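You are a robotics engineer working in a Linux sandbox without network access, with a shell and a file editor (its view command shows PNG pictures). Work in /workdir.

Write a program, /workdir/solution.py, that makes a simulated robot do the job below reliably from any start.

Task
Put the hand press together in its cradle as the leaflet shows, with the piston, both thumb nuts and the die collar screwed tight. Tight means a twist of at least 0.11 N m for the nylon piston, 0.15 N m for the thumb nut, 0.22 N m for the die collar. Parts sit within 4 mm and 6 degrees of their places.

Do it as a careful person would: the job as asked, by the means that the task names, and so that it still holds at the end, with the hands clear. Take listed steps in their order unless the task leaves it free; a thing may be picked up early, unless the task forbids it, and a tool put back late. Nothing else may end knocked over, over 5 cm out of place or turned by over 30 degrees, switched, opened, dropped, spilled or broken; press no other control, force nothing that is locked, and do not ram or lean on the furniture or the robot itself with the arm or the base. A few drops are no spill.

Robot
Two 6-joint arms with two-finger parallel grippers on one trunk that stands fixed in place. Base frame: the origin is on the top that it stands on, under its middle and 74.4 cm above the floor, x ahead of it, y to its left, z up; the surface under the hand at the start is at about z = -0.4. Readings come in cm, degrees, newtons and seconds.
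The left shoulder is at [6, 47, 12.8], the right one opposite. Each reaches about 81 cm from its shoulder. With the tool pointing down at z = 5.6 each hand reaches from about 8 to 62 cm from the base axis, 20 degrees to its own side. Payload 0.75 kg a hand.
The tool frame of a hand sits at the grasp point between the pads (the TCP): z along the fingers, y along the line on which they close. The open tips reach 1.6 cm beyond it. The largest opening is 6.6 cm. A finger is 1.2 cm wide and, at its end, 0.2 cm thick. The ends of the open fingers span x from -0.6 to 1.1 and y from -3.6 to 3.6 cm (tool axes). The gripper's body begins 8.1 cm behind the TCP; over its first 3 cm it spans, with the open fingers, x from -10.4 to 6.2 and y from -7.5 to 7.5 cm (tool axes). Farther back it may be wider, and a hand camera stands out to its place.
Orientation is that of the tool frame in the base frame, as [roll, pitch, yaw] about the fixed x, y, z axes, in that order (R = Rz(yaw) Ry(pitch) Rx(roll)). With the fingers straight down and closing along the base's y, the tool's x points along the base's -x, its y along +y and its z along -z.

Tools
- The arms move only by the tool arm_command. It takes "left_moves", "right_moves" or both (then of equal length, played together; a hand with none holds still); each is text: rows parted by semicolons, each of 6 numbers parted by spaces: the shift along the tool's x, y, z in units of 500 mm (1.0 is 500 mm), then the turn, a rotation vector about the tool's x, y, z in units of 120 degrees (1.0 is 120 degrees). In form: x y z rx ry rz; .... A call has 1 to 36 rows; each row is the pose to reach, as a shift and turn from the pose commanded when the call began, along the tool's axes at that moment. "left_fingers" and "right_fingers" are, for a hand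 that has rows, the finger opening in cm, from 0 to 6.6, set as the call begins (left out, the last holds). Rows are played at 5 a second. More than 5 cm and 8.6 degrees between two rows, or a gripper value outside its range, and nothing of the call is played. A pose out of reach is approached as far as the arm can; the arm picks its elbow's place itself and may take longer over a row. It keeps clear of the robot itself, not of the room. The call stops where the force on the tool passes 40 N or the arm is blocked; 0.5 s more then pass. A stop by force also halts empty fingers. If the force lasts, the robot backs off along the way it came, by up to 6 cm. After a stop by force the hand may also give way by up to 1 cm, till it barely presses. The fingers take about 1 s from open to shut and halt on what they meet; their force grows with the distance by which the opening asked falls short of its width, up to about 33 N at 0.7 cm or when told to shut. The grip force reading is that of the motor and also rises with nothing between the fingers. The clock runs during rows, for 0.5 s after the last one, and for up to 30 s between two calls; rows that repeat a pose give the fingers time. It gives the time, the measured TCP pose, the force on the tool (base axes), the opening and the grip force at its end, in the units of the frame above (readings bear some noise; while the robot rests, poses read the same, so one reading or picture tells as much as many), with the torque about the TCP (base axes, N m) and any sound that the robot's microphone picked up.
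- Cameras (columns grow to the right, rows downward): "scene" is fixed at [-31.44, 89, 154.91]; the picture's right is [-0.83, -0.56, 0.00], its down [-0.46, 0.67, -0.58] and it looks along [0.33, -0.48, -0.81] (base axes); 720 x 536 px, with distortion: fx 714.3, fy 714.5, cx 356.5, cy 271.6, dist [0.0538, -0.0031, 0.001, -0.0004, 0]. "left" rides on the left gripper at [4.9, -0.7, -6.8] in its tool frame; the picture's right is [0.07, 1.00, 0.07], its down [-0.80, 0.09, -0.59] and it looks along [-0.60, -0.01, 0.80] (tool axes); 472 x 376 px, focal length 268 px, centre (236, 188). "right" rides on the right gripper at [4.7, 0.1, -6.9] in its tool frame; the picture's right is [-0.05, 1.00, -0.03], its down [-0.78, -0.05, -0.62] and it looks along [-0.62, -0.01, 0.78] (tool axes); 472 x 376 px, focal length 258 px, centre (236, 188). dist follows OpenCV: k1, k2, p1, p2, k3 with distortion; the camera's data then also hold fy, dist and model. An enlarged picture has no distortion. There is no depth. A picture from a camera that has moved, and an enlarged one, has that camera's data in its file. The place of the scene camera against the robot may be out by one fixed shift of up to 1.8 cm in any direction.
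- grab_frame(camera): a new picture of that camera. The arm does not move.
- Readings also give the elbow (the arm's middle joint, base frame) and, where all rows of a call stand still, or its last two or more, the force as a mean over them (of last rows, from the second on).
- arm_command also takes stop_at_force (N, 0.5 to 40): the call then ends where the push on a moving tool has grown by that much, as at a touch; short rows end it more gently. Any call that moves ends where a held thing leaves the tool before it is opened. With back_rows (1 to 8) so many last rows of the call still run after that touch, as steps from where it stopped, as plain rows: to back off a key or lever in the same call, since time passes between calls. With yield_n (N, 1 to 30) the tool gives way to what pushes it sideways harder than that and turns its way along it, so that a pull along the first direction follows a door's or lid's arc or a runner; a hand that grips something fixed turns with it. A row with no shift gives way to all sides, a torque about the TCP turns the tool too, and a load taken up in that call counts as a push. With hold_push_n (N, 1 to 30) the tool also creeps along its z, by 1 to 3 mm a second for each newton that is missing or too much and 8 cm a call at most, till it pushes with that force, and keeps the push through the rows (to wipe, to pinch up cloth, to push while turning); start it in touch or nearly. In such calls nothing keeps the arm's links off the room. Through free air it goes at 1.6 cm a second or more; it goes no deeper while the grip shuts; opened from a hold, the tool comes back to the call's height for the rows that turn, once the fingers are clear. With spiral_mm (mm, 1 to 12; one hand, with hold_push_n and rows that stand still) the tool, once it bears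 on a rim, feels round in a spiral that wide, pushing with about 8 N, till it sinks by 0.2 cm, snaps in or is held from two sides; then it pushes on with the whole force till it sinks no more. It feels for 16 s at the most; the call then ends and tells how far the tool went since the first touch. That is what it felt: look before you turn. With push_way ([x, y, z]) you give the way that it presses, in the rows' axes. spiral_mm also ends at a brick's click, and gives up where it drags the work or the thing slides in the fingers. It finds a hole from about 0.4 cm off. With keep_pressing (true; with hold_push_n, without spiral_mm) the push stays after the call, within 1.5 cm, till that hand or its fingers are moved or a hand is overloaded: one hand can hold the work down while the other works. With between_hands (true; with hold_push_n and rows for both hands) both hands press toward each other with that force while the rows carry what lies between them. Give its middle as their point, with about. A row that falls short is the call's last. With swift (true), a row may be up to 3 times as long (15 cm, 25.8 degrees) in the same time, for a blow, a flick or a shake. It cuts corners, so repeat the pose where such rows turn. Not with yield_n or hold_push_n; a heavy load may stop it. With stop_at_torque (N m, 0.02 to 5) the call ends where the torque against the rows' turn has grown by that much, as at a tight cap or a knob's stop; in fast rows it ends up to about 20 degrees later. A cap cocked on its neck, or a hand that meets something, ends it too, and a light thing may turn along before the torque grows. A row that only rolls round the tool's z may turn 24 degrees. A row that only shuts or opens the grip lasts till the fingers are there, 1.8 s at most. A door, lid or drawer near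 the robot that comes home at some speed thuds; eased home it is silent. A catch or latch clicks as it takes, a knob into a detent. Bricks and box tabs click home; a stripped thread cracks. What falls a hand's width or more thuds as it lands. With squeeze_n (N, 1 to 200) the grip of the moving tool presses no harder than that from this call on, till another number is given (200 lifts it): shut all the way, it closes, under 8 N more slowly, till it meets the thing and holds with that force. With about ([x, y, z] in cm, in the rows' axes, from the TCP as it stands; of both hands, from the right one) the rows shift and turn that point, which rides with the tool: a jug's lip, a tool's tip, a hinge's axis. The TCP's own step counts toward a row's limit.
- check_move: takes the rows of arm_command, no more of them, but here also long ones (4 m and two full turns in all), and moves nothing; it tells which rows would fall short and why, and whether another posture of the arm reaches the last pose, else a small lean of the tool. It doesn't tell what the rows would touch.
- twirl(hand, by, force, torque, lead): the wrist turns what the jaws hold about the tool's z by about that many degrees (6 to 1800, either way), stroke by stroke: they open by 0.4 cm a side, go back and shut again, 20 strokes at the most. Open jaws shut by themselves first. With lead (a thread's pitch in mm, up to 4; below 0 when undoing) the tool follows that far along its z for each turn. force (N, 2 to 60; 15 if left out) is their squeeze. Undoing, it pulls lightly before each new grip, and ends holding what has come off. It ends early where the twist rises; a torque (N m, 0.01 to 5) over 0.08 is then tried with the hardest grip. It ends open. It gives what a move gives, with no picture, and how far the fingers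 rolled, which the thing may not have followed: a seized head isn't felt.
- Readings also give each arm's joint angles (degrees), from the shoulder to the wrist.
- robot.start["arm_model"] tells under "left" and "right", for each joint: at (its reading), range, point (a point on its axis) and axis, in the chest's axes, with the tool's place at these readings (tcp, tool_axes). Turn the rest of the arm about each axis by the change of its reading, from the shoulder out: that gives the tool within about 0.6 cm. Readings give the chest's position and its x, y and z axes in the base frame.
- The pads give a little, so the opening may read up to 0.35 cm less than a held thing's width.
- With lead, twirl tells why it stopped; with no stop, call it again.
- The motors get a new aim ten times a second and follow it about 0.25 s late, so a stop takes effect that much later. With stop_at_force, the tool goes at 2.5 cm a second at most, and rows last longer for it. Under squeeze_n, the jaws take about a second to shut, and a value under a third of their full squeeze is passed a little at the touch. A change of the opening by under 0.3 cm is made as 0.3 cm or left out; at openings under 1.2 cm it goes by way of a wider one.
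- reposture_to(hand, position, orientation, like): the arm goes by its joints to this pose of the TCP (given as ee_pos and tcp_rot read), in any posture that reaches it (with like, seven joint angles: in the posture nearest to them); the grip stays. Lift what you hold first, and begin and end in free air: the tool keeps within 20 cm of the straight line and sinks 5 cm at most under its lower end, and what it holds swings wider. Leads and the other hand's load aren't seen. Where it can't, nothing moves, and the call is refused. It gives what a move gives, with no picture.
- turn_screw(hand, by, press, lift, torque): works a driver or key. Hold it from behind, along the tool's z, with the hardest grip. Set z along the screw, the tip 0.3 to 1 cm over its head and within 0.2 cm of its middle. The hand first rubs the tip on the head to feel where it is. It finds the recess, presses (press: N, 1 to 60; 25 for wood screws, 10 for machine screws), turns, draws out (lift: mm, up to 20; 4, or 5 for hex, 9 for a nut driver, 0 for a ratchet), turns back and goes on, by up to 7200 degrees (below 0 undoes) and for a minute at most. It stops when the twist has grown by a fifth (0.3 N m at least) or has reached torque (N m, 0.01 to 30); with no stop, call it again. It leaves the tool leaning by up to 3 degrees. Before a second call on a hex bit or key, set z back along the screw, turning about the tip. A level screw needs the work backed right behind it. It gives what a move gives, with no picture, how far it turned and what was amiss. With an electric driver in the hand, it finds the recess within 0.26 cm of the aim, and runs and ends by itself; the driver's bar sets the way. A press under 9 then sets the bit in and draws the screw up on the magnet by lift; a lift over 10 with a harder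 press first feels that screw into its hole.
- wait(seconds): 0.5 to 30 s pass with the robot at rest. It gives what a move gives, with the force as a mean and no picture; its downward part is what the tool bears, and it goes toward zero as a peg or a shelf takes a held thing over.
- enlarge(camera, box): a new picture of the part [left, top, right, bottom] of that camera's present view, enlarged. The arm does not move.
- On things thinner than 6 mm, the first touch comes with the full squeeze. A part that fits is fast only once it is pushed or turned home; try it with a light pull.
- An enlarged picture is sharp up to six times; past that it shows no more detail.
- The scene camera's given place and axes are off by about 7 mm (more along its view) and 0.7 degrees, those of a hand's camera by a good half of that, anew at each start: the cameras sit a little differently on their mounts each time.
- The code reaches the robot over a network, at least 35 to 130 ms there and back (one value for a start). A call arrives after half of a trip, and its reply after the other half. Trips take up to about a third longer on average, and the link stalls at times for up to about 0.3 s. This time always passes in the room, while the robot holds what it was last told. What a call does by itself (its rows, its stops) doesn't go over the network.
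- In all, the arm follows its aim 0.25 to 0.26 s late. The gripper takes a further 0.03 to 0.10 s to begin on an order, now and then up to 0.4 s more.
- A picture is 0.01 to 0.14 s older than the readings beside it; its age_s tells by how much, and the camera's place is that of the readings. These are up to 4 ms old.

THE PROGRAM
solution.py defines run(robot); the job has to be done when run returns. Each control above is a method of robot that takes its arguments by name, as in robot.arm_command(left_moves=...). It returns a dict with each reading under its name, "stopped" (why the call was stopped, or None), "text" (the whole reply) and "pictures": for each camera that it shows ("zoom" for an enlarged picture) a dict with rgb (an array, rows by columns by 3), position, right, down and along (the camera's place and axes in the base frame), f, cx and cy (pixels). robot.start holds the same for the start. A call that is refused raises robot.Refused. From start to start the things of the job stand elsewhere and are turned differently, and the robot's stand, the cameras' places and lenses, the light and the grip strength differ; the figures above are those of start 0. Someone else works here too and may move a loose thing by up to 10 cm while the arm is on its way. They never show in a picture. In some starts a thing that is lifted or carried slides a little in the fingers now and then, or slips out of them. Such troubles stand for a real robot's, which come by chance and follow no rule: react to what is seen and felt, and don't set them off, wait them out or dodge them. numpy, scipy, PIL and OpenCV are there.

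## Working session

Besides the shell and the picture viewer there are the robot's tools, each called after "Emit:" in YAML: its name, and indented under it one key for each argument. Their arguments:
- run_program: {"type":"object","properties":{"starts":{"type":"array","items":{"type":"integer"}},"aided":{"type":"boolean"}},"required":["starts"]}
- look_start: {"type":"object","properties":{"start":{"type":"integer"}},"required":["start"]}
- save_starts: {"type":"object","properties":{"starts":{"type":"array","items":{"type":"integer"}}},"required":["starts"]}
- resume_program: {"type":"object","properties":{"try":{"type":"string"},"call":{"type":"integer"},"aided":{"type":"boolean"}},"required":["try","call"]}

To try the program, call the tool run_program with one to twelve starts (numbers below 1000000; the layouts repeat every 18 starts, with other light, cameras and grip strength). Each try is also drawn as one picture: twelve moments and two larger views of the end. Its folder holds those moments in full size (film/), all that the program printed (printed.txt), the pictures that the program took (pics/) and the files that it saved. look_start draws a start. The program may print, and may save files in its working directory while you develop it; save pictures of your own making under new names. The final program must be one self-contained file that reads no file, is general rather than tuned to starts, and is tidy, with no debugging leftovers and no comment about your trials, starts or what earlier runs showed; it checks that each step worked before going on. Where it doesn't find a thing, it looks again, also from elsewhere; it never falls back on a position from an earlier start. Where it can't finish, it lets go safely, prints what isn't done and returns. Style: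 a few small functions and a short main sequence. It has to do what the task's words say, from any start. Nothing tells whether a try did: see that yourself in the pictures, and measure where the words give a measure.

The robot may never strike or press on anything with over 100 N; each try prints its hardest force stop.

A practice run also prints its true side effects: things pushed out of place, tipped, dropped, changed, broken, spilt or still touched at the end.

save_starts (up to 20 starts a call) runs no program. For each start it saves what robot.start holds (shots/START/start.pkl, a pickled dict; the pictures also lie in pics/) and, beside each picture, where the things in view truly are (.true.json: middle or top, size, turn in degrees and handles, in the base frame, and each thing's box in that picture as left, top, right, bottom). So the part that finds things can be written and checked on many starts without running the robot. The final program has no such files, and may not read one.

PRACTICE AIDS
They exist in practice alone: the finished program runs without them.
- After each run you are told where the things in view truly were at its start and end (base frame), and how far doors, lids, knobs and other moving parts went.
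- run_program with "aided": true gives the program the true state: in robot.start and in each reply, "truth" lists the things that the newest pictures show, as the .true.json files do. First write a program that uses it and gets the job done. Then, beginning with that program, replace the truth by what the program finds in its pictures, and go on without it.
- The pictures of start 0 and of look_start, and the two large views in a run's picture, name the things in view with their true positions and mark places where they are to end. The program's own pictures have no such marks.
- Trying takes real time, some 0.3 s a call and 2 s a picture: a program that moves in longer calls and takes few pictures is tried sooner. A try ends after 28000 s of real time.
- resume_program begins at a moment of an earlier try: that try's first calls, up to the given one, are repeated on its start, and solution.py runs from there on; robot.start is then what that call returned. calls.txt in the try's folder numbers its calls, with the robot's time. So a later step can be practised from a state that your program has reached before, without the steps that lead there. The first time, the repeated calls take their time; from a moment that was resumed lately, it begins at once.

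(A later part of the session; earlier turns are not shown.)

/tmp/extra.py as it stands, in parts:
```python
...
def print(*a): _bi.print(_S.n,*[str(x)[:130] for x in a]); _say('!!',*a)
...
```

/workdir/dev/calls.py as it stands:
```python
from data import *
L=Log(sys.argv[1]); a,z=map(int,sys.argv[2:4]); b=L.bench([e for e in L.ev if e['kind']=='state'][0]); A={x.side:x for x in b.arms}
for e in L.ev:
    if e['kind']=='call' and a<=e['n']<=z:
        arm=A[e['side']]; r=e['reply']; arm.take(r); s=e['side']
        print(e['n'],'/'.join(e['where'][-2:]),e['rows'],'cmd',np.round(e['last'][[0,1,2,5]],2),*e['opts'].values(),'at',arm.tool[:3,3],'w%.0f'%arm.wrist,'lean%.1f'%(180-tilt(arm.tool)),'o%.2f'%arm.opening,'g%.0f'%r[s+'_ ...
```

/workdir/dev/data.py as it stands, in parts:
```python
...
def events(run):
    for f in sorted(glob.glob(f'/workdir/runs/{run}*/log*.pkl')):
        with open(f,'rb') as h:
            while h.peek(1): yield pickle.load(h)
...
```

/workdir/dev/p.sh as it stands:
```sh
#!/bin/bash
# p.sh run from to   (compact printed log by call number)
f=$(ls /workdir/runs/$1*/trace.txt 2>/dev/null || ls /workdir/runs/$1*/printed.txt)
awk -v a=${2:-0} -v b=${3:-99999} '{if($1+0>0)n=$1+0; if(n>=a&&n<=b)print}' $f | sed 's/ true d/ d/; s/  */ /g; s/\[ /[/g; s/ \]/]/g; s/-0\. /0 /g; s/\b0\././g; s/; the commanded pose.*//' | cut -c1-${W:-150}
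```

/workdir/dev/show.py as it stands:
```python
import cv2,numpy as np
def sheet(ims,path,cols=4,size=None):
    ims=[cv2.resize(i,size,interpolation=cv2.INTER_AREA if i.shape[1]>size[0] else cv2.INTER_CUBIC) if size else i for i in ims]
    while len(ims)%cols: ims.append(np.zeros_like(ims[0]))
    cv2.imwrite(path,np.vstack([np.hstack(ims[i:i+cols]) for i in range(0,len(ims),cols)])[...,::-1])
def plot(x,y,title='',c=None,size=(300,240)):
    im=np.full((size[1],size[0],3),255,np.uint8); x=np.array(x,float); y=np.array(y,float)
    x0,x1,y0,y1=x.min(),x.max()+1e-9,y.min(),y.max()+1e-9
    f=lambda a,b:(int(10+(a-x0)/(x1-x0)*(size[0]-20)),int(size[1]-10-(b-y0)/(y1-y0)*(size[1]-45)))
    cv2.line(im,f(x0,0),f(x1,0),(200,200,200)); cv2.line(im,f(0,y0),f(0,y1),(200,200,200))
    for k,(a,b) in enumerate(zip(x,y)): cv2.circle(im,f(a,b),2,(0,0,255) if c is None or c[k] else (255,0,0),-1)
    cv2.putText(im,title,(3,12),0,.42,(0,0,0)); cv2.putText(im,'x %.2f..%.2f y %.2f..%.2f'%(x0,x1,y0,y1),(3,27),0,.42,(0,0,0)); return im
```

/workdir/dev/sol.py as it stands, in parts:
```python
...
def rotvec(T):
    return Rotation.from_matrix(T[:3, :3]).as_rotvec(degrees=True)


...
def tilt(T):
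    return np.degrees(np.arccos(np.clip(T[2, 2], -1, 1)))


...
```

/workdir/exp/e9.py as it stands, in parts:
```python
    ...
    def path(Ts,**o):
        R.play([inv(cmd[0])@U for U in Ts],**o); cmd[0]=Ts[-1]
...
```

Emit:
run_program:
  starts: [306,307,308,309,310,311,312,313,314,315,316,317]
  aided: true

```text
start 306: the program ran to its end; ended at 2693 s after 2052 calls; force stops 0; side effects: none; picture: runs/054_start306/film.png
truly, at the start (base frame, cm): pale press bar middle [28.2, 40.1, 3.0], turned 90.0 degrees; brass barrel middle [44.0, -22.4, 3.2], turned -86.0 degrees; dark press bar middle [37.1, 38.8, 2.3], turned -90.0 degrees; steel die middle [24.0, -32.3, 1.1], turned -36.0 degrees; nylon piston middle [38.6, -38.0, 1.7], turned 60.0 degrees; thumb nut middle [32.4, -30.2, 1.1], turned 130.0 degrees; thumb nut middle [26.9, -25.8, 1.1], turned -135.0 degrees; die collar middle [29.5, -43.7, 1.2], turned -104.0 degrees; press cradle middle [28.6, -1.7, 4.1], turned -90.0 degrees; ribbed bar board middle [32.0, 39.4, 0.7], turned -97.0 degrees; brass parts board middle [34.2, -33.4, 0.7], turned -80.0 degrees; hand press leaflet middle [62.0, -9.2, 12.9], turned -95.0 degrees
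truly, at the end (base frame, cm): pale press bar middle [28.6, -1.7, 5.0], turned 90.0 degrees; brass barrel middle [28.6, -1.7, 9.5], turned -91.0 degrees; dark press bar middle [28.6, -1.7, 7.3], turned -90.0 degrees; steel die middle [28.6, -1.6, 12.8], turned -35.0 degrees; thumb nut middle [28.5, -6.6, 8.7], turned -114.0 degrees; thumb nut middle [28.7, 3.3, 8.7], turned 26.0 degrees; die collar middle [28.6, -1.7, 12.4], turned 77.0 degrees; ribbed bar board middle [32.0, 39.4, 0.7], turned -97.0 degrees; brass parts board middle [34.2, -33.4, 0.7], turned -80.0 degrees
542 barrel: the fingers did not get round the barrel
961 nut: the right arm was stopped: stopped in row 6 (right hand): the held thing left the tool; the commanded pose is now the measure
1005 nut: the nut was not where it was expected
2050 The press is put together.
2052 end real 3829 cpu 110 rss 437

start 307: the program ran to its end; ended at 2975 s after 2357 calls; force stops 0; side effects: none; picture: runs/054_start307/film.png
truly, at the start (base frame, cm): pale press bar middle [30.8, 41.9, 3.0], turned 75.0 degrees; brass barrel middle [37.7, -17.8, 4.1], turned 38.0 degrees; dark press bar middle [40.7, 35.6, 2.4], turned 77.0 degrees; steel die middle [25.2, -34.8, 1.5], turned 40.0 degrees; nylon piston middle [31.3, -35.2, 2.2], turned -142.0 degrees; thumb nut middle [20.8, -24.5, 1.5], turned 76.0 degrees; thumb nut middle [19.1, -34.0, 1.5], turned 139.0 degrees; die collar middle [38.8, -35.4, 1.4], turned 57.0 degrees; press cradle middle [26.0, 4.4, 4.8], turned -98.0 degrees; brass parts board middle [28.4, -28.3, 1.1], turned -98.0 degrees; hand press leaflet middle [59.5, 3.4, 13.1], turned -101.0 degrees; ribbed bar board middle [36.4, 39.1, 0.8], turned -116.0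 degrees
truly, at the end (base frame, cm): pale press bar middle [26.0, 4.2, 5.7], turned 82.0 degrees; brass barrel middle [26.0, 4.2, 10.5], turned -99.0 degrees; dark press bar middle [26.0, 4.2, 8.2], turned 82.0 degrees; steel die middle [26.0, 4.2, 14.1], turned 58.0 degrees; thumb nut middle [25.2, -1.1, 9.7], turned 41.0 degrees; thumb nut middle [26.9, 9.4, 9.7], turned -24.0 degrees; die collar middle [26.0, 4.2, 13.8], turned 149.0 degrees; ribbed bar board middle [36.4, 39.1, 0.8], turned -116.0 degrees; brass parts board middle [28.4, -28.3, 1.1], turned -98.0 degrees
1842 die: the die was not where it was expected
2355 The press is put together.
2357 end real 4010 cpu 142 rss 439

start 308: the program ran to its end; ended at 2518 s after 2018 calls; force stops 0; side effects: none; picture: runs/054_start308/film.png
truly, at the start (base frame, cm): pale press bar middle [16.9, 24.3, 3.2], turned 78.0 degrees; brass barrel middle [43.5, -33.6, 3.8], turned -54.0 degrees; dark press bar middle [26.9, 21.6, 2.5], turned 73.0 degrees; steel die middle [49.5, -56.7, 0.7], turned 147.0 degrees; nylon piston middle [43.0, -50.7, 2.1], turned -71.0 degrees; thumb nut middle [27.5, -34.5, 0.7], turned -27.0 degrees; thumb nut middle [49.1, -44.9, 1.4], turned -118.0 degrees; die collar middle [34.3, -43.0, 1.5], turned -64.0 degrees; press cradle middle [26.8, -14.7, 4.5], turned -81.0 degrees; brass parts board middle [40.8, -43.5, 1.1], turned -82.0 degrees; ribbed bar board middle [21.4, 21.5, 0.9], turned -105.0 degrees; hand press leaflet middle [58.6, -4.2, 13.2], turned -86.0 degrees
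truly, at the end (base frame, cm): pale press bar middle [26.9, -14.6, 5.3], turned 99.0 degrees; brass barrel middle [26.8, -14.5, 9.8], turned -82.0 degrees; dark press bar middle [26.8, -14.5, 7.7], turned 99.0 degrees; steel die middle [26.9, -14.4, 13.1], turned -147.0 degrees; thumb nut middle [26.2, -9.6, 9.1], turned 77.0 degrees; thumb nut middle [27.5, -19.4, 9.1], turned 29.0 degrees; die collar middle [26.8, -14.5, 12.8], turned -71.0 degrees; brass parts board middle [40.8, -43.5, 1.1], turned -82.0 degrees; ribbed bar board middle [21.4, 21.5, 0.9], turned -105.0 degrees; press cradle middle [26.9, -14.7, 4.5], turned -81.0 degrees
2016 The press is put together.
2018 end real 3646 cpu 119 rss 439

start 309: the program ran to its end; ended at 2579 s after 2170 calls; force stops 0; side effects: none; picture: runs/054_start309/film.png
truly, at the start (base frame, cm): pale press bar middle [22.8, 28.0, 2.9], turned 84.0 degrees; brass barrel middle [44.8, -48.2, 3.6], turned 96.0 degrees; dark press bar middle [33.3, 26.8, 2.3], turned 66.0 degrees; steel die middle [26.7, -42.0, 1.2], turned 116.0 degrees; nylon piston middle [30.2, -33.6, 1.9], turned -28.0 degrees; thumb nut middle [33.4, -40.7, 1.2], turned 132.0 degrees; thumb nut middle [36.3, -32.2, 1.2], turned 148.0 degrees; die collar middle [46.6, -34.6, 1.0], turned -124.0 degrees; press cradle middle [32.7, -10.6, 4.3], turned -93.0 degrees; ribbed bar board middle [28.1, 27.4, 0.7], turned -96.0 degrees; brass parts board middle [35.8, -41.6, 0.9], turned -83.0 degrees; hand press leaflet middle [64.0, -5.2, 13.0], turned -89.0 degrees
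truly, at the end (base frame, cm): pale press bar middle [32.7, -10.6, 5.2], turned -93.0 degrees; brass barrel middle [32.7, -10.7, 9.7], turned -94.0 degrees; dark press bar middle [32.7, -10.6, 7.5], turned 87.0 degrees; steel die middle [32.8, -10.6, 13.0], turned 115.0 degrees; thumb nut middle [32.4, -15.6, 8.9], turned -18.0 degrees; thumb nut middle [33.1, -5.7, 8.9], turned -27.0 degrees; die collar middle [32.7, -10.7, 12.7], turned 52.0 degrees; brass parts board middle [35.3, -41.5, 0.9], turned -85.0 degrees; ribbed bar board middle [28.1, 27.4, 0.7], turned -96.0 degrees; press cradle middle [32.7, -10.6, 4.3], turned -93.0 degrees
203 pale bar: the left arm was stopped: stopped in row 4 (left hand): the held thing left the tool; the commanded pose is now the meas
420 piston: the right arm was stopped: stopped in row 3 (right hand): the held thing left the tool; the commanded pose is now the meas
1063 nut: the nut has moved
1126 nut: the nut was not where it was expected
1168 nut: the right arm was stopped: stopped in row 5 (right hand): the held thing left the tool; the commanded pose is now the measure
2169 The press is put together.
2170 end real 3494 cpu 105 rss 437

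start 310: the program ran to its end; ended at 2769 s after 2158 calls; force stops 0; side effects: none; picture: runs/054_start310/film.png
truly, at the start (base frame, cm): pale press bar middle [22.8, 17.0, 3.2], turned 103.0 degrees; brass barrel middle [43.5, -46.8, 3.8], turned -25.0 degrees; dark press bar middle [33.6, 19.2, 2.6], turned 107.0 degrees; steel die middle [50.2, -51.9, 1.5], turned 25.0 degrees; nylon piston middle [34.8, -55.8, 2.1], turned 0.0 degrees; thumb nut middle [42.7, -36.8, 0.7], turned -74.0 degrees; thumb nut middle [40.2, -55.9, 1.5], turned -118.0 degrees; die collar middle [55.6, -56.7, 1.5], turned -145.0 degrees; brass parts board middle [42.7, -55.4, 1.1], turned -45.0 degrees; press cradle middle [30.8, -20.8, 4.4], turned -75.0 degrees; hand press leaflet middle [61.3, -11.6, 13.2], turned -78.0 degrees; ribbed bar board middle [27.7, 18.1, 1.0], turned -77.0 degrees
truly, at the end (base frame, cm): pale press bar middle [30.9, -20.7, 5.3], turned 105.0 degrees; brass barrel middle [30.8, -20.7, 9.7], turned 106.0 degrees; dark press bar middle [30.8, -20.7, 7.6], turned 104.0 degrees; steel die middle [30.8, -20.7, 12.9], turned 102.0 degrees; thumb nut middle [32.1, -25.4, 8.9], turned -169.0 degrees; thumb nut middle [29.5, -16.0, 8.9], turned -104.0 degrees; die collar middle [30.8, -20.7, 12.6], turned 103.0 degrees; brass parts board middle [42.7, -55.4, 1.1], turned -45.0 degrees; press cradle middle [30.8, -20.8, 4.4], turned -75.0 degrees; ribbed bar board middle [27.7, 18.1, 1.0], turned -77.0 degrees
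2157 The press is put together.
2158 end real 4129 cpu 93 rss 439

start 311: the program ran to its end; ended at 2638 s after 2031 calls; force stops 0; side effects: none; picture: runs/054_start311/film.png
truly, at the start (base frame, cm): pale press bar middle [26.3, 48.0, 2.7], turned 96.0 degrees; brass barrel middle [31.7, -29.6, 3.7], turned -5.0 degrees; dark press bar middle [35.9, 46.5, 2.0], turned 90.0 degrees; steel die middle [35.4, -13.6, 1.1], turned -171.0 degrees; nylon piston middle [44.3, -33.2, 1.5], turned 28.0 degrees; thumb nut middle [27.4, -13.5, 1.1], turned 152.0 degrees; thumb nut middle [42.2, -14.4, 1.1], turned 48.0 degrees; die collar middle [44.1, -18.1, 1.2], turned -113.0 degrees; press cradle middle [25.7, 9.9, 4.4], turned -87.0 degrees; brass parts board middle [34.8, -23.6, 0.7], turned -99.0 degrees; hand press leaflet middle [59.7, 4.1, 12.8], turned -91.0 degrees; ribbed bar board middle [30.4, 47.4, 0.5], turned -99.0 degrees
truly, at the end (base frame, cm): pale press bar middle [25.7, 10.0, 5.3], turned 93.0 degrees; brass barrel middle [25.7, 10.1, 10.1], turned 92.0 degrees; dark press bar middle [25.7, 10.1, 7.8], turned -87.0 degrees; steel die middle [25.6, 10.1, 13.6], turned -131.0 degrees; thumb nut middle [25.5, 15.3, 9.3], turned -8.0 degrees; thumb nut middle [25.9, 4.8, 9.3], turned -143.0 degrees; die collar middle [25.7, 10.1, 13.3], turned -23.0 degrees; ribbed bar board middle [30.4, 47.4, 0.5], turned -99.0 degrees; brass parts board middle [34.8, -23.6, 0.7], turned -99.0 degrees; press cradle middle [25.7, 9.9, 4.4], turned -87.0 degrees
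2029 The press is put together.
2031 end real 3783 cpu 123 rss 437

start 312: the program ran to its end; ended at 2491 s after 2003 calls; force stops 0; side effects: none; picture: runs/054_start312/film.png
truly, at the start (base frame, cm): pale press bar middle [20.8, 16.0, 2.5], turned 126.0 degrees; brass barrel middle [40.6, -40.2, 3.0], turned -109.0 degrees; dark press bar middle [29.8, 22.5, 1.9], turned -54.0 degrees; steel die middle [32.1, -38.7, 0.6], turned 43.0 degrees; nylon piston middle [34.7, -53.9, 0.9], turned 121.0 degrees; thumb nut middle [49.5, -35.4, 0.6], turned 123.0 degrees; thumb nut middle [37.3, -61.4, -0.2], turned -77.0 degrees; die collar middle [45.0, -55.3, 0.7], turned 39.0 degrees; brass parts board middle [42.6, -45.6, 0.2], turned -80.0 degrees; press cradle middle [29.9, -17.3, 3.6], turned -80.0 degrees; ribbed bar board middle [24.9, 19.0, 0.2], turned -54.0 degrees; hand press leaflet middle [61.5, -15.2, 12.4], turned -81.0 degrees
truly, at the end (base frame, cm): pale press bar middle [29.9, -17.2, 4.5], turned 100.0 degrees; brass barrel middle [29.9, -17.2, 8.9], turned -81.0 degrees; dark press bar middle [29.9, -17.2, 6.8], turned -80.0 degrees; steel die middle [29.8, -17.2, 12.2], turned 30.0 degrees; thumb nut middle [29.1, -12.3, 8.2], turned -134.0 degrees; thumb nut middle [30.6, -22.0, 8.2], turned 29.0 degrees; die collar middle [29.9, -17.2, 11.9], turned 101.0 degrees; brass parts board middle [42.6, -45.5, 0.2], turned -80.0 degrees; ribbed bar board middle [24.9, 19.0, 0.2], turned -54.0 degrees; press cradle middle [29.9, -17.3, 3.6], turned -80.0 degrees
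716 dark bar: the left arm was stopped: stopped in row 4 (left hand): the held thing left the tool; the commanded pose is now the meas
1046 nut: the nut was not where it was expected
2001 The press is put together.
2003 end real 3551 cpu 90 rss 437

start 313: the program ran to its end; ended at 2554 s after 1990 calls; force stops 0; side effects: none; picture: runs/054_start313/film.png
truly, at the start (base frame, cm): pale press bar middle [30.0, 40.1, 3.4], turned 91.0 degrees; brass barrel middle [40.1, -19.6, 3.9], turned -90.0 degrees; dark press bar middle [39.0, 38.4, 2.7], turned -99.0 degrees; steel die middle [35.1, -41.3, 1.6], turned -177.0 degrees; nylon piston middle [46.5, -29.3, 2.2], turned -106.0 degrees; thumb nut middle [48.4, -35.3, 1.6], turned 176.0 degrees; thumb nut middle [45.6, -38.9, 1.6], turned 7.0 degrees; die collar middle [48.1, -42.8, 1.6], turned 48.0 degrees; press cradle middle [29.3, -1.8, 4.7], turned -89.0 degrees; ribbed bar board middle [34.0, 39.3, 1.0], turned -99.0 degrees; hand press leaflet middle [61.0, 1.7, 13.3], turned -85.0 degrees; brass parts board middle [38.7, -34.0, 1.2], turned -78.0 degrees
truly, at the end (base frame, cm): pale press bar middle [29.3, -2.0, 5.6], turned 91.0 degrees; brass barrel middle [29.3, -2.0, 10.3], turned 92.0 degrees; dark press bar middle [29.3, -2.0, 8.1], turned -89.0 degrees; steel die middle [29.3, -2.0, 13.7], turned -148.0 degrees; thumb nut middle [29.1, 3.1, 9.5], turned -119.0 degrees; thumb nut middle [29.5, -7.2, 9.5], turned 108.0 degrees; die collar middle [29.3, -2.0, 13.4], turned -58.0 degrees; ribbed bar board middle [34.0, 39.3, 1.0], turned -99.0 degrees; brass parts board middle [38.7, -34.0, 1.2], turned -78.0 degrees
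1299 nut: the nut was not where it was expected
1989 The press is put together.
1990 end real 3679 cpu 103 rss 439

start 314: the program ran to its end; ended at 3020 s after 2414 calls; force stops 0; side effects: none; picture: runs/054_start314/film.png
truly, at the start (base frame, cm): pale press bar middle [26.6, 45.6, 3.2], turned 80.0 degrees; brass barrel middle [39.6, -19.6, 3.9], turned 116.0 degrees; dark press bar middle [39.1, 42.0, 2.6], turned 102.0 degrees; steel die middle [44.8, -14.1, 1.2], turned 140.0 degrees; nylon piston middle [25.6, -37.3, 1.3], turned -79.0 degrees; thumb nut middle [29.2, -15.6, 1.5], turned 170.0 degrees; thumb nut middle [32.1, -25.6, 1.5], turned -47.0 degrees; die collar middle [31.0, -36.0, 0.8], turned 103.0 degrees; brass parts board middle [34.4, -21.8, 1.1], turned -87.0 degrees; press cradle middle [25.0, 8.2, 4.6], turned -87.0 degrees; hand press leaflet middle [57.6, 3.4, 13.3], turned -90.0 degrees; ribbed bar board middle [32.1, 43.9, 1.0], turned -91.0 degrees
truly, at the end (base frame, cm): pale press bar middle [25.0, 8.3, 5.4], turned -87.0 degrees; brass barrel middle [25.0, 8.4, 9.9], turned 93.0 degrees; dark press bar middle [25.0, 8.4, 7.8], turned 93.0 degrees; steel die middle [24.9, 8.4, 13.2], turned 157.0 degrees; nylon piston middle [25.0, 8.3, 8.8], turned -41.0 degrees; thumb nut middle [24.7, 13.3, 9.1], turned -56.0 degrees; thumb nut middle [25.3, 3.4, 9.1], turned 56.0 degrees; die collar middle [25.0, 8.4, 12.9], turned 105.0 degrees; ribbed bar board middle [32.1, 43.9, 1.0], turned -91.0 degrees; brass parts board middle [34.2, -22.0, 1.1], turned -87.0 degrees; press cradle middle [25.0, 8.2, 4.6], turned -87.0 degrees
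2412 The press is put together.
2414 end real 4175 cpu 157 rss 438

start 315: the program ran to its end; ended at 3170 s after 2387 calls; force stops 0; side effects: none; picture: runs/054_start315/film.png
truly, at the start (base frame, cm): pale press bar middle [23.4, 40.1, 2.5], turned 99.0 degrees; brass barrel middle [38.7, -32.4, 3.1], turned 172.0 degrees; dark press bar middle [31.7, 39.4, 1.9], turned 103.0 degrees; steel die middle [24.2, -22.4, 0.7], turned 66.0 degrees; nylon piston middle [29.6, -39.5, 1.4], turned 18.0 degrees; thumb nut middle [17.3, -22.5, 0.0], turned 92.0 degrees; thumb nut middle [36.7, -38.0, 0.7], turned 140.0 degrees; die collar middle [39.0, -24.8, 0.8], turned 35.0 degrees; press cradle middle [23.3, 3.6, 3.8], turned -93.0 degrees; hand press leaflet middle [56.2, 1.4, 12.5], turned -99.0 degrees; brass parts board middle [29.7, -29.3, 0.3], turned -94.0 degrees; ribbed bar board middle [28.5, 39.9, 0.2], turned -92.0 degrees
truly, at the end (base frame, cm): pale press bar middle [23.3, 3.7, 4.7], turned -93.0 degrees; brass barrel middle [23.3, 3.7, 9.2], turned -94.0 degrees; dark press bar middle [23.3, 3.7, 7.1], turned 86.0 degrees; steel die middle [23.3, 3.7, 12.6], turned 97.0 degrees; thumb nut middle [23.7, 8.7, 8.5], turned 88.0 degrees; thumb nut middle [23.0, -1.3, 8.5], turned 77.0 degrees; die collar middle [23.3, 3.7, 12.3], turned 88.0 degrees; ribbed bar board middle [28.5, 39.9, 0.2], turned -92.0 degrees; brass parts board middle [29.7, -29.3, 0.4], turned -94.0 degrees
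2385 The press is put together.
2387 end real 4242 cpu 141 rss 437

start 316: the program ran to its end; ended at 2684 s after 2127 calls; force stops 0; side effects: none; picture: runs/054_start316/film.png
truly, at the start (base frame, cm): pale press bar middle [26.2, 51.2, 2.8], turned 92.0 degrees; brass barrel middle [41.5, -8.7, 3.3], turned 88.0 degrees; dark press bar middle [37.6, 51.2, 2.2], turned 95.0 degrees; steel die middle [40.7, -20.9, 0.9], turned 177.0 degrees; nylon piston middle [49.3, -28.4, 1.2], turned -41.0 degrees; thumb nut middle [27.4, -31.7, 0.2], turned -124.0 degrees; thumb nut middle [50.6, -20.8, 0.4], turned 92.0 degrees; die collar middle [42.5, -28.5, 1.0], turned -128.0 degrees; ribbed bar board middle [32.6, 51.4, 0.5], turned -89.0 degrees; press cradle middle [29.4, 11.4, 3.9], turned -87.0 degrees; hand press leaflet middle [62.6, 8.9, 12.7], turned -81.0 degrees
truly, at the end (base frame, cm): pale press bar middle [29.4, 11.3, 4.8], turned -87.0 degrees; brass barrel middle [29.4, 11.4, 9.2], turned 92.0 degrees; dark press bar middle [29.4, 11.4, 7.1], turned 93.0 degrees; steel die middle [29.4, 11.4, 12.5], turned -120.0 degrees; thumb nut middle [29.3, 16.3, 8.5], turned 127.0 degrees; thumb nut middle [29.6, 6.5, 8.5], turned 120.0 degrees; die collar middle [29.4, 11.4, 12.2], turned 167.0 degrees; ribbed bar board middle [32.6, 51.4, 0.5], turned -89.0 degrees; brass parts board middle [39.1, -19.6, 0.6], turned -89.0 degrees; press cradle middle [29.4, 11.4, 3.9], turned -87.0 degrees
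2125 The press is put together.
2127 end real 3748 cpu 117 rss 438

start 317: the program ran to its end; ended at 2717 s after 2400 calls; force stops 1, the hardest at 43 N; side effects: none; picture: runs/054_start317/film.png
truly, at the start (base frame, cm): pale press bar middle [23.7, 37.4, 3.0], turned 98.0 degrees; brass barrel middle [43.2, -22.7, 3.9], turned 85.0 degrees; dark press bar middle [34.4, 36.9, 2.3], turned 74.0 degrees; steel die middle [28.4, -34.7, 1.4], turned 85.0 degrees; nylon piston middle [37.7, -34.9, 2.1], turned -24.0 degrees; thumb nut middle [41.6, -45.0, 1.4], turned 143.0 degrees; thumb nut middle [29.2, -21.8, 1.4], turned 168.0 degrees; die collar middle [29.1, -45.0, 1.4], turned 143.0 degrees; press cradle middle [26.7, -2.1, 4.6], turned -87.0 degrees; hand press leaflet middle [58.6, 3.8, 13.0], turned -86.0 degrees; ribbed bar board middle [27.4, 37.2, 0.7], turned -95.0 degrees; brass parts board middle [35.6, -33.7, 1.0], turned -87.0 degrees
truly, at the end (base frame, cm): pale press bar middle [26.7, -2.3, 5.6], turned -87.0 degrees; brass barrel middle [26.7, -2.4, 10.4], turned 131.0 degrees; dark press bar middle [18.1, 8.7, 4.9], turned 141.0 degrees; steel die middle [28.4, -34.7, 1.4], turned 85.0 degrees; nylon piston middle [26.7, -2.3, 9.2], turned -41.0 degrees; thumb nut middle [41.6, -45.0, 1.4], turned 143.0 degrees; thumb nut middle [29.2, -21.8, 1.4], turned 168.0 degrees; die collar middle [29.1, -45.0, 1.4], turned 143.0 degrees; ribbed bar board middle [29.4, 31.3, 0.7], turned -98.0 degrees; brass parts board middle [35.6, -33.7, 1.0], turned -87.0 degrees
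683 dark bar: the left arm was stopped: stopped in row 14 (left hand): the force on the tool passed its limit at 43 N (the readings ar
753 dark bar: the dark bar was not where it was expected
821 dark bar: the dark bar has slid in the hand
855 dark bar: the barrel was not where it was expected
1034 barrel: the barrel was not where it was expected
1070 dark bar: the barrel was not where it was expected
1248 barrel: the barrel was not where it was expected
1290 dark bar: the barrel was not where it was expected
1469 barrel: the barrel was not where it was expected
1511 dark bar: the barrel was not where it was expected
1691 barrel: the barrel was not where it was expected
1733 dark bar: the barrel was not where it was expected
1913 barrel: the barrel was not where it was expected
1955 dark bar: the barrel was not where it was expected
2134 barrel: the barrel was not where it was expected
2176 dark bar: the barrel was not where it was expected
2356 barrel: the barrel was not where it was expected
2398 dark bar: the barrel was not where it was expected
2398 Stopped, as the barrel could not be fitted. Not fitted: dark bar, barrel, collar, nut, nut, die.
2400 end real 4120 cpu 1134 rss 584
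```

```bash
cd /workdir; W=190 dev/p.sh 054_start317 560 1080 | grep -v "home\|stroke"; cat runs/054_start317/printed.txt | head -5
```

```text
 562 655 hand barrel m0.85 open -.05 shift [.01 .01 -.02] turn [-.2 .1 -.3] d[.5 .5 .3] tilt 0 yaw 93.0
 566 655 see r cradle 1 m0.67 at [27.31 -1.58 4.84] moved [.04 .08 .02] tilt .1 d[.6 .5 .2] tilt 0 yaw -87.0
 573 677 hand barrel m0.87 open -.05 shift [.01 .02 .] turn [0 0 .] d[.5 .5 .3] tilt 1 yaw 93.0
 578 683 sink 1.83 True [.01 -.05 -1.86] push -1
 579 683 hand barrel m0.85 open -.05 shift [-.02 .01 -.] turn [.1 0 .1] d[.5 .5 .2] tilt 1 yaw 93.0
 595 701 sink 4.15 False [.04 .06 -3.88] push 12
 596 701 hand barrel m0.84 open -.05 shift [.04 . .] turn [.3 .8 -.2] d[.5 .4 .2] tilt 0 yaw 93.0
 596 701 lower barrel True height .10
 600 705 hand barrel m0.84 open -.05 shift [0 . .01] turn [. 0 .] d[.5 .5 .2] tilt 0 yaw 93.0
 620 718 see r cradle 3 m0.74 at [27.25 -1.69 4.85] moved [-.02 -.03 .04] tilt .1 d[.6 .4 .3] tilt 0 yaw -87.0
 620 718 see r barrel 3 m0.75 at [27.24 -1.52 10.56] moved [.1 .18 .01] tilt .1 d[.5 .5 .2] tilt 0 yaw 93.0
 620 718 finish barrel True [.17 -.11 .] tilt .1 yaw .1
 620 718 ===== dark bar real 979
 620 718 attempt
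 641 738 see l cradle 3 m0.79 at [27.2 -1.89 4.75] moved [-.05 -.2 -.09] tilt .3 d[.5 .2 .1] tilt 0 yaw -87.0
 641 738 see l barrel 3 m0.80 at [27.17 -1.75 10.51] moved [. -.01 .06] tilt .4 d[.5 .2 .1] tilt 0 yaw 93.0
 641 738 straighten barrel -.1 -> -.1
 657 751 see l dark bar 3 m0.78 at [34.36 37.18 2.54] moved [.04 . .05] tilt .2 d[0 .3 .2] tilt 0 yaw 74.0
 657 751 pick left dark bar lean 0 strain .4
 667 770 see l dark bar 1 m0.89 at [34.37 37.24 2.5] moved [.01 .06 -.04] tilt .2 d[0 .3 .2] tilt 0 yaw 74.0
 674 778 sink 2.73 True [.1 -.04 -2.75] push 4
 680 782 hand dark bar m0.86 open .23 shift [.07 .04 .55] turn [-.2 3. -.3] d[. .4 .2] tilt 3 yaw 74.0
 683 789 !! dark bar: the left arm was stopped: stopped in row 14 (left hand): the force on the tool passed its limit at 43 N (the readings are from after the stop)
 683 789 attempt
 703 802 see l cradle 3 m0.77 at [27.2 -1.88 4.79] moved [0 .01 .06] tilt .2 d[.5 .3 .2] tilt 0 yaw -87.0
 703 802 see l barrel 3 m0.78 at [27.17 -1.75 10.5] moved [. 0 -.05] tilt .3 d[.5 .3 .1] tilt 0 yaw 93.0
 703 802 straighten barrel -.1 -> -.1
 718 813 see l dark bar 3 m0.05 at [38.48 19.02 .6] moved [-.06 .04 -.02] tilt 5.9 d[1.9 -18.6 -1.4] tilt 176 yaw 55.0
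 753 841 scan 7
 753 841 seek dark bar [36.58 37.98 2.24] tilt 4 m0.77 [36.58 37.98 2.25] d[0 .4 .2] tilt 176 yaw 55.0
 753 841 !! dark bar: the dark bar was not where it was expected
 753 841 attempt
 771 855 see l cradle 3 m0.78 at [27.2 -1.88 4.8] moved [. . .02] tilt .3 d[.5 .3 .2] tilt 0 yaw -87.0
 771 855 see l barrel 3 m0.81 at [27.17 -1.74 10.52] moved [. . .01] tilt .4 d[.5 .3 .1] tilt 0 yaw 93.0
 771 855 straighten barrel -.1 -> -.1
 787 868 see l dark bar 3 m0.77 at [36.59 37.97 2.28] moved [.01 -.01 .03] tilt 4.0 d[0 .4 .3] tilt 176 yaw 55.0
 787 868 pick left dark bar lean 0 strain .6
 799 896 see l dark bar 1 m0.89 at [36.64 38.02 2.21] moved [.05 .06 -.07] tilt 3.8 d[. .4 .2] tilt 176 yaw 55.0
 806 905 sink 2.80 True [.01 -.03 -2.81] push 3
 813 909 hand dark bar m0.94 open .23 shift [.11 0 1.23] turn [-.3 7.4 .2] d[. .3 .1] tilt 169 yaw 54.0
 821 921 hand dark bar m0.27 open .52 shift [-.04 .12 .05] turn [.2 -.1 -1.] d[-.9 -2.7 6.3] tilt 134 yaw 113.0
 821 921 !! dark bar: the dark bar has slid in the hand
 821 921 attempt
 828 928 hand dark bar m0.07 open 2.05 shift [.03 .02 -.07] turn [.1 -1. -.1] d[-6.2 -2.4 -1.8] tilt 164 yaw 141.0
 830 932 sink 2.19 False [.01 . -.01] push 22
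 835 938 set down dark bar [11.86 5.87 .62]
 855 954 see l cradle 3 m0.74 at [27.2 -1.88 4.83] moved [. . .04] tilt .3 d[.5 .3 .2] tilt 0 yaw -87.0
 855 954 see l barrel 3 m0.43 at [27.22 -2.15 10.53] moved [.06 -.41 -.02] tilt .7 d[.5 .3 .1] tilt 0 yaw 131.0
 855 954 !! dark bar: the barrel was not where it was expected
 855 954 ===== barrel real 1312
 855 954 attempt
 876 974 see r cradle 3 m0.71 at [27.26 -1.69 4.87] moved [.06 .19 .05] tilt .1 d[.6 .5 .3] tilt 0 yaw -87.0
 876 974 see r barrel 3 m0.38 at [27.3 -1.91 10.56] moved [.05 -.38 -.03] tilt .7 d[.6 .5 .2] tilt 0 yaw 131.0
1034 1137 scan 30
1034 1137 seek barrel [27.25 -1.52 10.59] tilt 0 m0.25 [24.71 -.11 9.58] d[.6 .9 .2] tilt 0 yaw 131.0
1034 1137 !! barrel: the barrel was not where it was expected
1034 1137 attempt
1052 1177 see l cradle 3 m0.72 at [27.22 -1.87 4.78] moved [-.04 -.18 -.07] tilt .2 d[.5 .3 .2] tilt 0 yaw -87.0
1052 1177 see l barrel 3 m0.40 at [27.21 -2.06 10.52] moved [.03 -.33 .02] tilt 1.7 d[.5 .3 .1] tilt 0 yaw 131.0
1052 1177 finish barrel True [-.05 -.15 .04] tilt 1.7 yaw -.7
1052 1177 ===== dark bar real 1716
1052 1177 attempt
1070 1185 see l cradle 3 m0.72 at [27.22 -1.87 4.81] moved [. 0 .04] tilt .3 d[.5 .3 .2] tilt 0 yaw -87.0
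1070 1185 see l barrel 3 m0.42 at [27.21 -2.14 10.51] moved [0 -.09 -.04] tilt .5 d[.5 .3 .1] tilt 0 yaw 131.0
1070 1185 !! dark bar: the barrel was not where it was expected
1070 1185 ===== barrel real 1728
1070 1185 attempt
683 dark bar: the left arm was stopped: stopped in row 14 (left hand): the force on the tool passed its limit at 43 N (the readings ar
753 dark bar: the dark bar was not where it was expected
821 dark bar: the dark bar has slid in the hand
855 dark bar: the barrel was not where it was expected
1034 barrel: the barrel was not where it was expected
```

View /workdir/runs/054_start317/film.png

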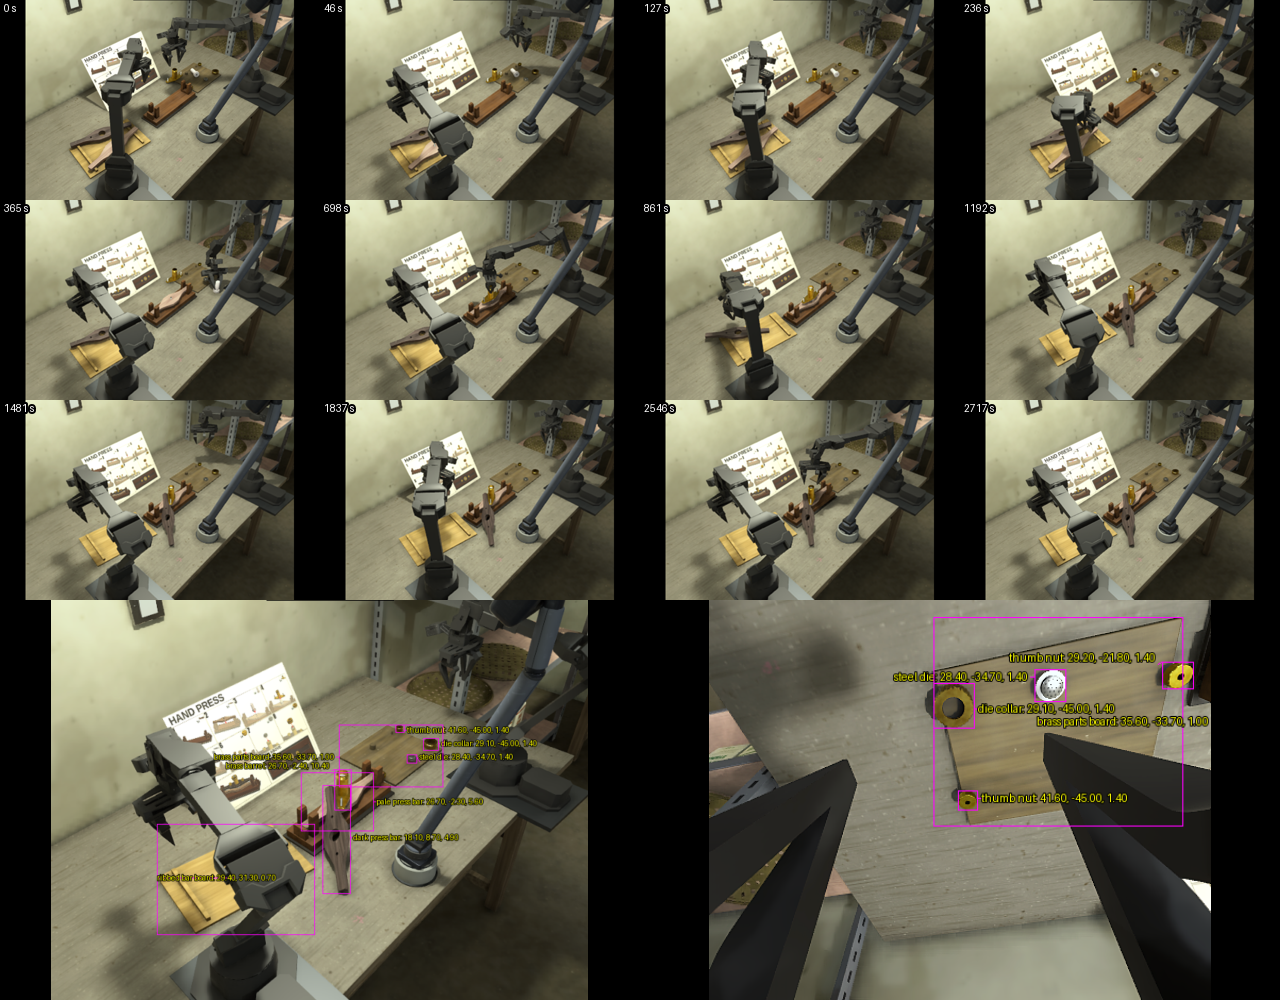

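```bash
cd /workdir/dev && python3 calls.py 054_start317 672 686; python3 calls.py 054_start317 805 836; cat > t_droop.py <<'E'
from data import *
import re
for d in sorted(glob.glob('/workdir/runs/04[678]_*')+glob.glob('/workdir/runs/05[24]_*')):
    run=os.path.basename(d); out=[]; g=None; size=None; last=None
    try:
      for e in events(run):
        if e['kind']=='call': last=e
        if e['kind']=='load':
            st=e['state']; name,T,size,_=st['parts'][e['index']]
            if 'bar' in name:
                s=last['side']; R=e['result'][0]@inv(T)
                out.append((name[0],s[0],last['reply'][s+'_grasp_force'],norm(rotvec(R)[:2]),tilt(e['result'][0])))
    except Exception as x: print(run,x)
    if not out: continue
    print(run,'s%.3f'%size,' | '.join(k+' '+''.join(sorted({o[1] for o in out if o[0]==k}))+' g%.0f '%np.median([o[2] for o in out if o[0]==k][:3])+' '.join('%.1f'%o[3] for o in out if o[0]==k)[:28] for k in 'pd' if any(o[0]==k for o in out)))
E
python3 t_droop.py
```

```text
672 sink/follow 3 cmd [-0.01 -0.    0.4   0.01] at [36.86 45.96  4.45] w102 lean0.1 o3.38 g0 F [2 1 3] tw0.02 
673 sink/follow 3 cmd [-0.01 -0.    0.4   0.01] at [36.84 45.97  4.05] w102 lean0.2 o3.38 g0 F [1 0 4] tw0.03 
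674 sink/follow 3 cmd [-0.01 -0.    0.4   0.01] at [36.84 45.93  3.63] w102 lean0.2 o3.38 g0 F [ 1 -1  4] tw0.06 
675 take_hold/grip 4 cmd [0. 0. 0. 0.] 200 0.0 at [36.84 45.93  3.58] w102 lean0.2 o2.60 g21 F [-1  0  2] tw-0.04 
676 move/follow 4 cmd [ 0.04  0.01 -2.   -0.04] at [36.26 45.96  4.64] w102 lean2.0 o2.60 g20 F [ 0  0 -6] tw0.03 
681 move/follow 4 cmd [ 0.02 -0.05 -2.   -0.04] at [36.28 45.98  6.66] w102 lean1.9 o2.60 g21 F [ 1  0 -6] tw-0.03 
682 move/follow 7 cmd [  0.11  -0.24 -10.32  -0.21] at [36.24 45.97 16.86] w102 lean2.0 o2.60 g21 F [ 1  0 -5] tw-0.00 
683 go/travel 22 cmd [-40.11   0.46  -1.57 -19.63] at [39.49 28.15 21.06] w64 lean4.9 o0.00 g13 F [ 6 -3  0] tw-0.01 stopped in row 14 (left hand): the force on the to
684 empty_hands/grip 4 cmd [0. 0. 0. 0.] 200 0.0 at [39.35 27.95 21.07] w64 lean4.9 o0.00 g17 F [ 6 -4  1] tw0.04 
685 release/grip 4 cmd [0. 0. 0. 0.] 200 3.1736251458606866 at [39.35 27.95 21.07] w64 lean5.0 o3.20 g0 F [ 2 -1  2] tw-0.01 
686 go/travel 19 cmd [-30.88  -9.7    1.74  90.16] 6.6 at [26.91 -1.52 18.17] w119 lean0.9 o6.60 g0 F [-6 13 -5] tw-0.01 
805 sink/follow 3 cmd [-0.03  0.01  0.4   0.01] at [41.67 45.36  4.31] w116 lean4.1 o3.41 g0 F [ 1 -1  4] tw0.02 
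806 sink/follow 3 cmd [-0.03  0.01  0.39  0.01] at [41.73 45.33  3.9 ] w116 lean4.2 o3.41 g0 F [1 0 3] tw0.05 
807 take_hold/grip 4 cmd [0. 0. 0. 0.] 200 0.0 at [41.71 45.31  3.88] w116 lean3.9 o2.60 g21 F [-1  0  4] tw-0.05 
808 move/follow 5 cmd [ 0.23 -0.09 -2.99 -0.05] at [41.19 45.39  5.63] w116 lean4.4 o2.60 g21 F [ 1  1 -6] tw0.05 
809 move/follow 3 cmd [ 0.06 -0.06 -1.   -0.02] at [41.21 45.41  6.65] w116 lean4.5 o2.60 g21 F [ 0  0 -6] tw0.02 
814 move/follow 5 cmd [ 0.2  -0.17 -2.99 -0.05] at [41.24 45.47  9.6 ] w117 lean4.6 o2.60 g22 F [ 0 -1 -6] tw-0.02 
815 move/follow 7 cmd [  0.75  -0.66 -11.35  -0.23] at [41.21 45.42 20.94] w119 lean4.5 o2.60 g21 F [ 1  0 -5] tw0.03 
816 go/travel 25 cmd [-39.82   9.24  -3.12 -39.04] at [28.02  8.34 21.54] w22 lean6.6 o2.76 g22 F [ 0  9 -1] tw0.24 
817 move/follow 3 cmd [-0.36 -1.84  3.38  2.97] at [27.86  7.9  18.84] w22 lean7.9 o2.89 g21 F [7 4 8] tw0.44 
822 empty_hands/grip 4 cmd [0. 0. 0. 0.] 200 0.0 at [27.86  7.91 18.81] w22 lean7.9 o2.89 g21 F [7 5 7] tw0.46 
823 go/travel 12 cmd [  9.55 -16.3   -0.08  -1.25] at [10.03 15.63 16.43] w-3 lean6.5 o4.52 g21 F [ 5 -3  2] tw1.03 
824 move/follow 7 cmd [ 0.79  0.51 11.59  2.12] at [ 9.93 14.72  5.36] w-3 lean8.7 o4.42 g21 F [3 4 4] tw1.23 
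829 move/follow 8 cmd [0.56 0.66 2.39 1.94] at [10.26 14.78  3.39] w-2 lean7.0 o4.42 g21 F [-1 14 18] tw1.46 
830 sink/follow 2 cmd [ 0.03 -0.    0.2   0.  ] at [10.27 14.78  3.38] w-2 lean7.0 o4.42 g21 F [-1 14 22] tw1.49 
831 move/follow 4 cmd [-0.07  0.01 -0.54 -0.01] at [10.27 14.78  3.38] w-2 lean6.8 o4.42 g21 F [ 1  7 10] tw1.46 
832 move/follow 3 cmd [-0.04  0.   -0.3  -0.  ] at [10.27 14.78  3.38] w-2 lean6.7 o4.42 g22 F [2 3 5] tw1.45 
833 move/follow 2 cmd [-0.02  0.   -0.19 -0.  ] at [10.37 14.88  3.37] w-2 lean6.5 o4.45 g21 F [3 2 1] tw1.35 
834 release/grip 4 cmd [0. 0. 0. 0.] 200 5.25 at [ 9.87 14.85  3.39] w4 lean6.4 o5.36 g2 F [ 2  1 -2] tw0.30 
835 move/follow 5 cmd [-0.36  0.1  -2.97 -0.05] at [ 9.62 15.08  5.92] w6 lean5.5 o5.25 g0 F [ 0 -1 -4] tw0.00 
836 move/follow 10 cmd [  1.37   5.79 -15.12  -0.3 ] at [14.76 17.81 20.96] w18 lean5.7 o5.25 g0 F [ 0  0 -4] tw-0.01 
047_start254 s1.004 p lr g33 0.5 0.4 0.7 0.3 0.2 0.2 0.3 | d lr g33 0.3 0.1 0.8 0.1 0.2 0.1 4.9 
047_start256 s0.985 p lr g33 0.3 0.7 1.3 0.1 0.2 0.2 0.1 | d lr g33 0.9 0.2 1.4 0.3 0.2 0.8 3.9 
047_start257 s1.075 p l g33 0.2 0.5 0.5 0.1 0.1 | d l g33 0.5 0.2 0.3 0.1 3.7 2.8
047_start258 s0.997 p lr g33 0.6 0.5 1.0 0.1 0.2 0.2 1.8  | d lr g33 0.7 0.1 0.7 2.6 0.3 0.7 4.5 
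047_start259 s1.044 p l g33 0.5 0.0 0.5 0.4 0.2 | d l g33 0.2 0.3 0.2 0.1 0.3 0.7 0.5 
047_start260 s1.008 p l g33 0.4 0.1 0.3 0.1 0.2 | d l g33 0.1 0.1 0.2 0.8 5.3 5.3
047_start261 s1.026 p l g30 0.6 0.3 0.5 0.1 0.4 | d l g30 0.3 0.1 0.2 0.1 3.2 2.2
047_start262 s0.997 p l g32 0.3 0.2 0.3 0.1 0.0 | d l g32 0.4 2.8 0.3 0.1 3.4 3.0
047_start264 s0.999 p l g33 0.2 0.1 0.2 0.1 0.6 | d l g33 0.3 2.6 0.2 4.9 2.6 2.2
047_start266 s1.014 p lr g24 0.7 0.3 0.2 0.3 0.3 0.1 0.3 | d lr g24 0.3 0.2 1.2 0.3 0.4 1.0 4.2 
047_start268 s0.982 p l g20 0.6 0.3 0.7 0.3 1.0 | d l g20 0.3
047_start269 s1.030 p l g22 0.3 0.4 0.2 0.3 0.2 0.1 | d l g22 0.5 0.1 0.4 0.8 5.3 5.0
048_start270 s0.999 p l g33 0.2 0.2 0.2 0.2 0.1 | d l g33 0.2 0.5 0.1 2.4 1.3 5.6 3.2
048_start271 s1.078 p l g27 0.2 4.0 0.4 0.2 0.2 | d l g27 0.2 0.3 0.3 2.0 1.9 3.1
048_start272 s1.003 p lr g21 0.4 0.4 0.9 0.3 0.5 0.0 0.2 | d lr g21 0.4 0.2 0.5 0.1 0.5 2.0 3.9 
048_start273 s1.012 p lr g21 0.7 0.2 0.6 0.1 0.4 0.2 2.3  | d lr g21 0.2 0.3 0.8 0.1 0.4 0.7 4.9 
048_start275 s1.076 p l g23 0.3 0.4 0.4 0.2 0.7 | d l g23 0.6 0.2 0.6 0.2 3.8 3.0
048_start278 s1.009 p l g21 0.5 0.4 0.2 0.4 0.4 0.6 | d l g21 0.2 0.4 0.7 1.2 3.4 3.4
048_start279 s1.023 p l g24 0.2 0.4 0.4 0.1 0.6 | d l g24 0.1 0.2 0.4 0.8 2.8 3.1
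048_start280 s0.996 p l g33 0.3 0.2 0.5 0.2 0.3 | d l g33 0.4 0.1 0.1 0.1 3.9 3.5
048_start281 s1.076 p l g33 0.6 0.4 0.1 0.1 0.3 | d l g33 0.1 0.1 0.4 2.6 3.2 4.3
048_start283 s0.981 p l g33 0.3 0.9 0.1 0.1 0.2 | d l g33 0.1 0.1 0.2 1.0 2.9 4.8
048_start285 s1.086 p l g24 0.3 0.5 1.1 0.4 0.6 1.0 1.0 | d l g24 0.0 0.5 0.8 0.2 0.4 0.4
048_start287 s1.029 p l g33 0.5 0.3 0.3 0.1 1.9 0.1 0.3  | d l g33 0.3 0.2 0.3 0.1 4.6 4.4
052_start289 s1.078 p l g24 0.6 0.1 0.6 0.3 0.3 | d l g24 0.4 0.2 0.9 1.2 3.7 4.6 1.5
052_start292 s0.986 p lr g20 0.6 0.1 0.9 0.3 0.4 0.2 0.2 | d lr g20 0.8 0.2 1.0 11.3 0.6 0.2 3.2
052_start294 s0.999 p lr g23 0.5 0.5 0.5 0.4 0.4 0.9 3.6  | d lr g23 0.5 0.2 0.9 0.8 0.1 0.4 2.5 
052_start295 s1.045 p l g33 0.4 0.5 0.2 0.2 0.2 | d l g33 0.2 0.3 0.3 2.5 5.5 6.0
052_start296 s1.006 p l g33 0.6 0.6 0.2 0.0 0.4 | d l g33 0.2 0.1 0.2 0.8 4.2 5.9
052_start297 s1.024 p l g29 0.8 2.7 1.9 0.4 0.3 0.2 0.4 | d l g29 0.1 0.3 0.2 0.7 4.0 3.9
052_start298 s0.997 p l g33 0.2 0.5 0.2 0.1 0.2 | d l g33 0.5 0.1 0.3 0.8 4.8 4.1
052_start300 s1.000 p l g33 0.2 4.7 0.3 0.0 0.7 | d l g33 0.2 0.1 0.3 3.2 5.8 7.9
052_start301 s0.981 p l g33 0.1 0.4 0.2 0.2 0.3 | d l g33 0.3 0.4 0.3 1.1 2.1 2.9
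052_start302 s1.015 p lr g33 0.5 0.4 1.0 0.4 0.2 0.0 0.2 | d lr g33 0.3 0.1 1.1 0.2 0.2 0.7 4.5 
052_start304 s0.980 p l g24 0.3 4.4 2.4 0.1 1.7 | d l g24 0.2 3.1 0.6 0.5 4.6 4.9 0.0
052_start305 s1.029 p l g33 0.1 0.3 0.2 0.1 0.1 | d l g33 0.5 0.3 0.2 1.1 6.1 6.9 0.0
054_start306 s0.999 p l g24 0.1 0.2 0.3 0.1 0.5 | d l g24 0.0 0.3 0.4 1.5 6.6 7.4
054_start307 s1.077 p l g33 0.2 0.3 0.2 0.2 2.2 0.2 0.4  | d l g33 0.2 0.2 0.4 1.9 0.1 2.0
054_start308 s1.002 p lr g24 0.3 0.2 1.3 0.2 0.8 0.3 0.4  | d lr g24 0.3 0.1 0.8 0.0 0.5 0.3 4.9 
054_start309 s1.013 p lr g33 0.2 0.3 7.7 1.6 0.2 0.3 0.2  | d lr g33 0.3 2.7 1.0 0.2 0.6 1.2 3.9 
054_start310 s0.986 p lr g23 0.5 0.2 1.3 0.4 0.2 0.2 0.2 | d lr g23 0.6 0.2 0.4 0.0 0.5 1.8 3.1 
054_start311 s1.075 p l g29 0.1 0.2 0.3 0.1 0.3 | d l g29 0.5 0.1 1.8 0.4 3.2 2.0
054_start312 s0.997 p lr g31 0.7 0.6 0.4 2.9 0.3 0.1 0.2 | d lr g31 0.6 1.2 0.2 0.6 0.1 0.2 1.1 
054_start313 s1.044 p l g33 0.3 0.1 0.3 0.3 0.4 | d l g33 0.3 3.3 0.1 2.2 0.3 1.5
054_start314 s1.006 p l g33 0.3 0.6 0.3 0.0 0.2 | d l g33 0.1 0.1 0.4 2.5 4.7 8.9 1.3
054_start315 s1.026 p l g34 0.5 0.5 0.3 0.1 0.5 | d l g33 0.2 0.2 0.4 0.6 6.3 5.5
054_start316 s0.995 p l g30 0.3 0.7 0.1 0.2 0.6 | d l g30 0.3 0.1 0.1 0.1 4.3 4.4
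054_start317 s1.079 p l g21 1.2 0.8 0.4 0.2 0.2 | d l g21 3.0 7.4 0.3 1.0
```

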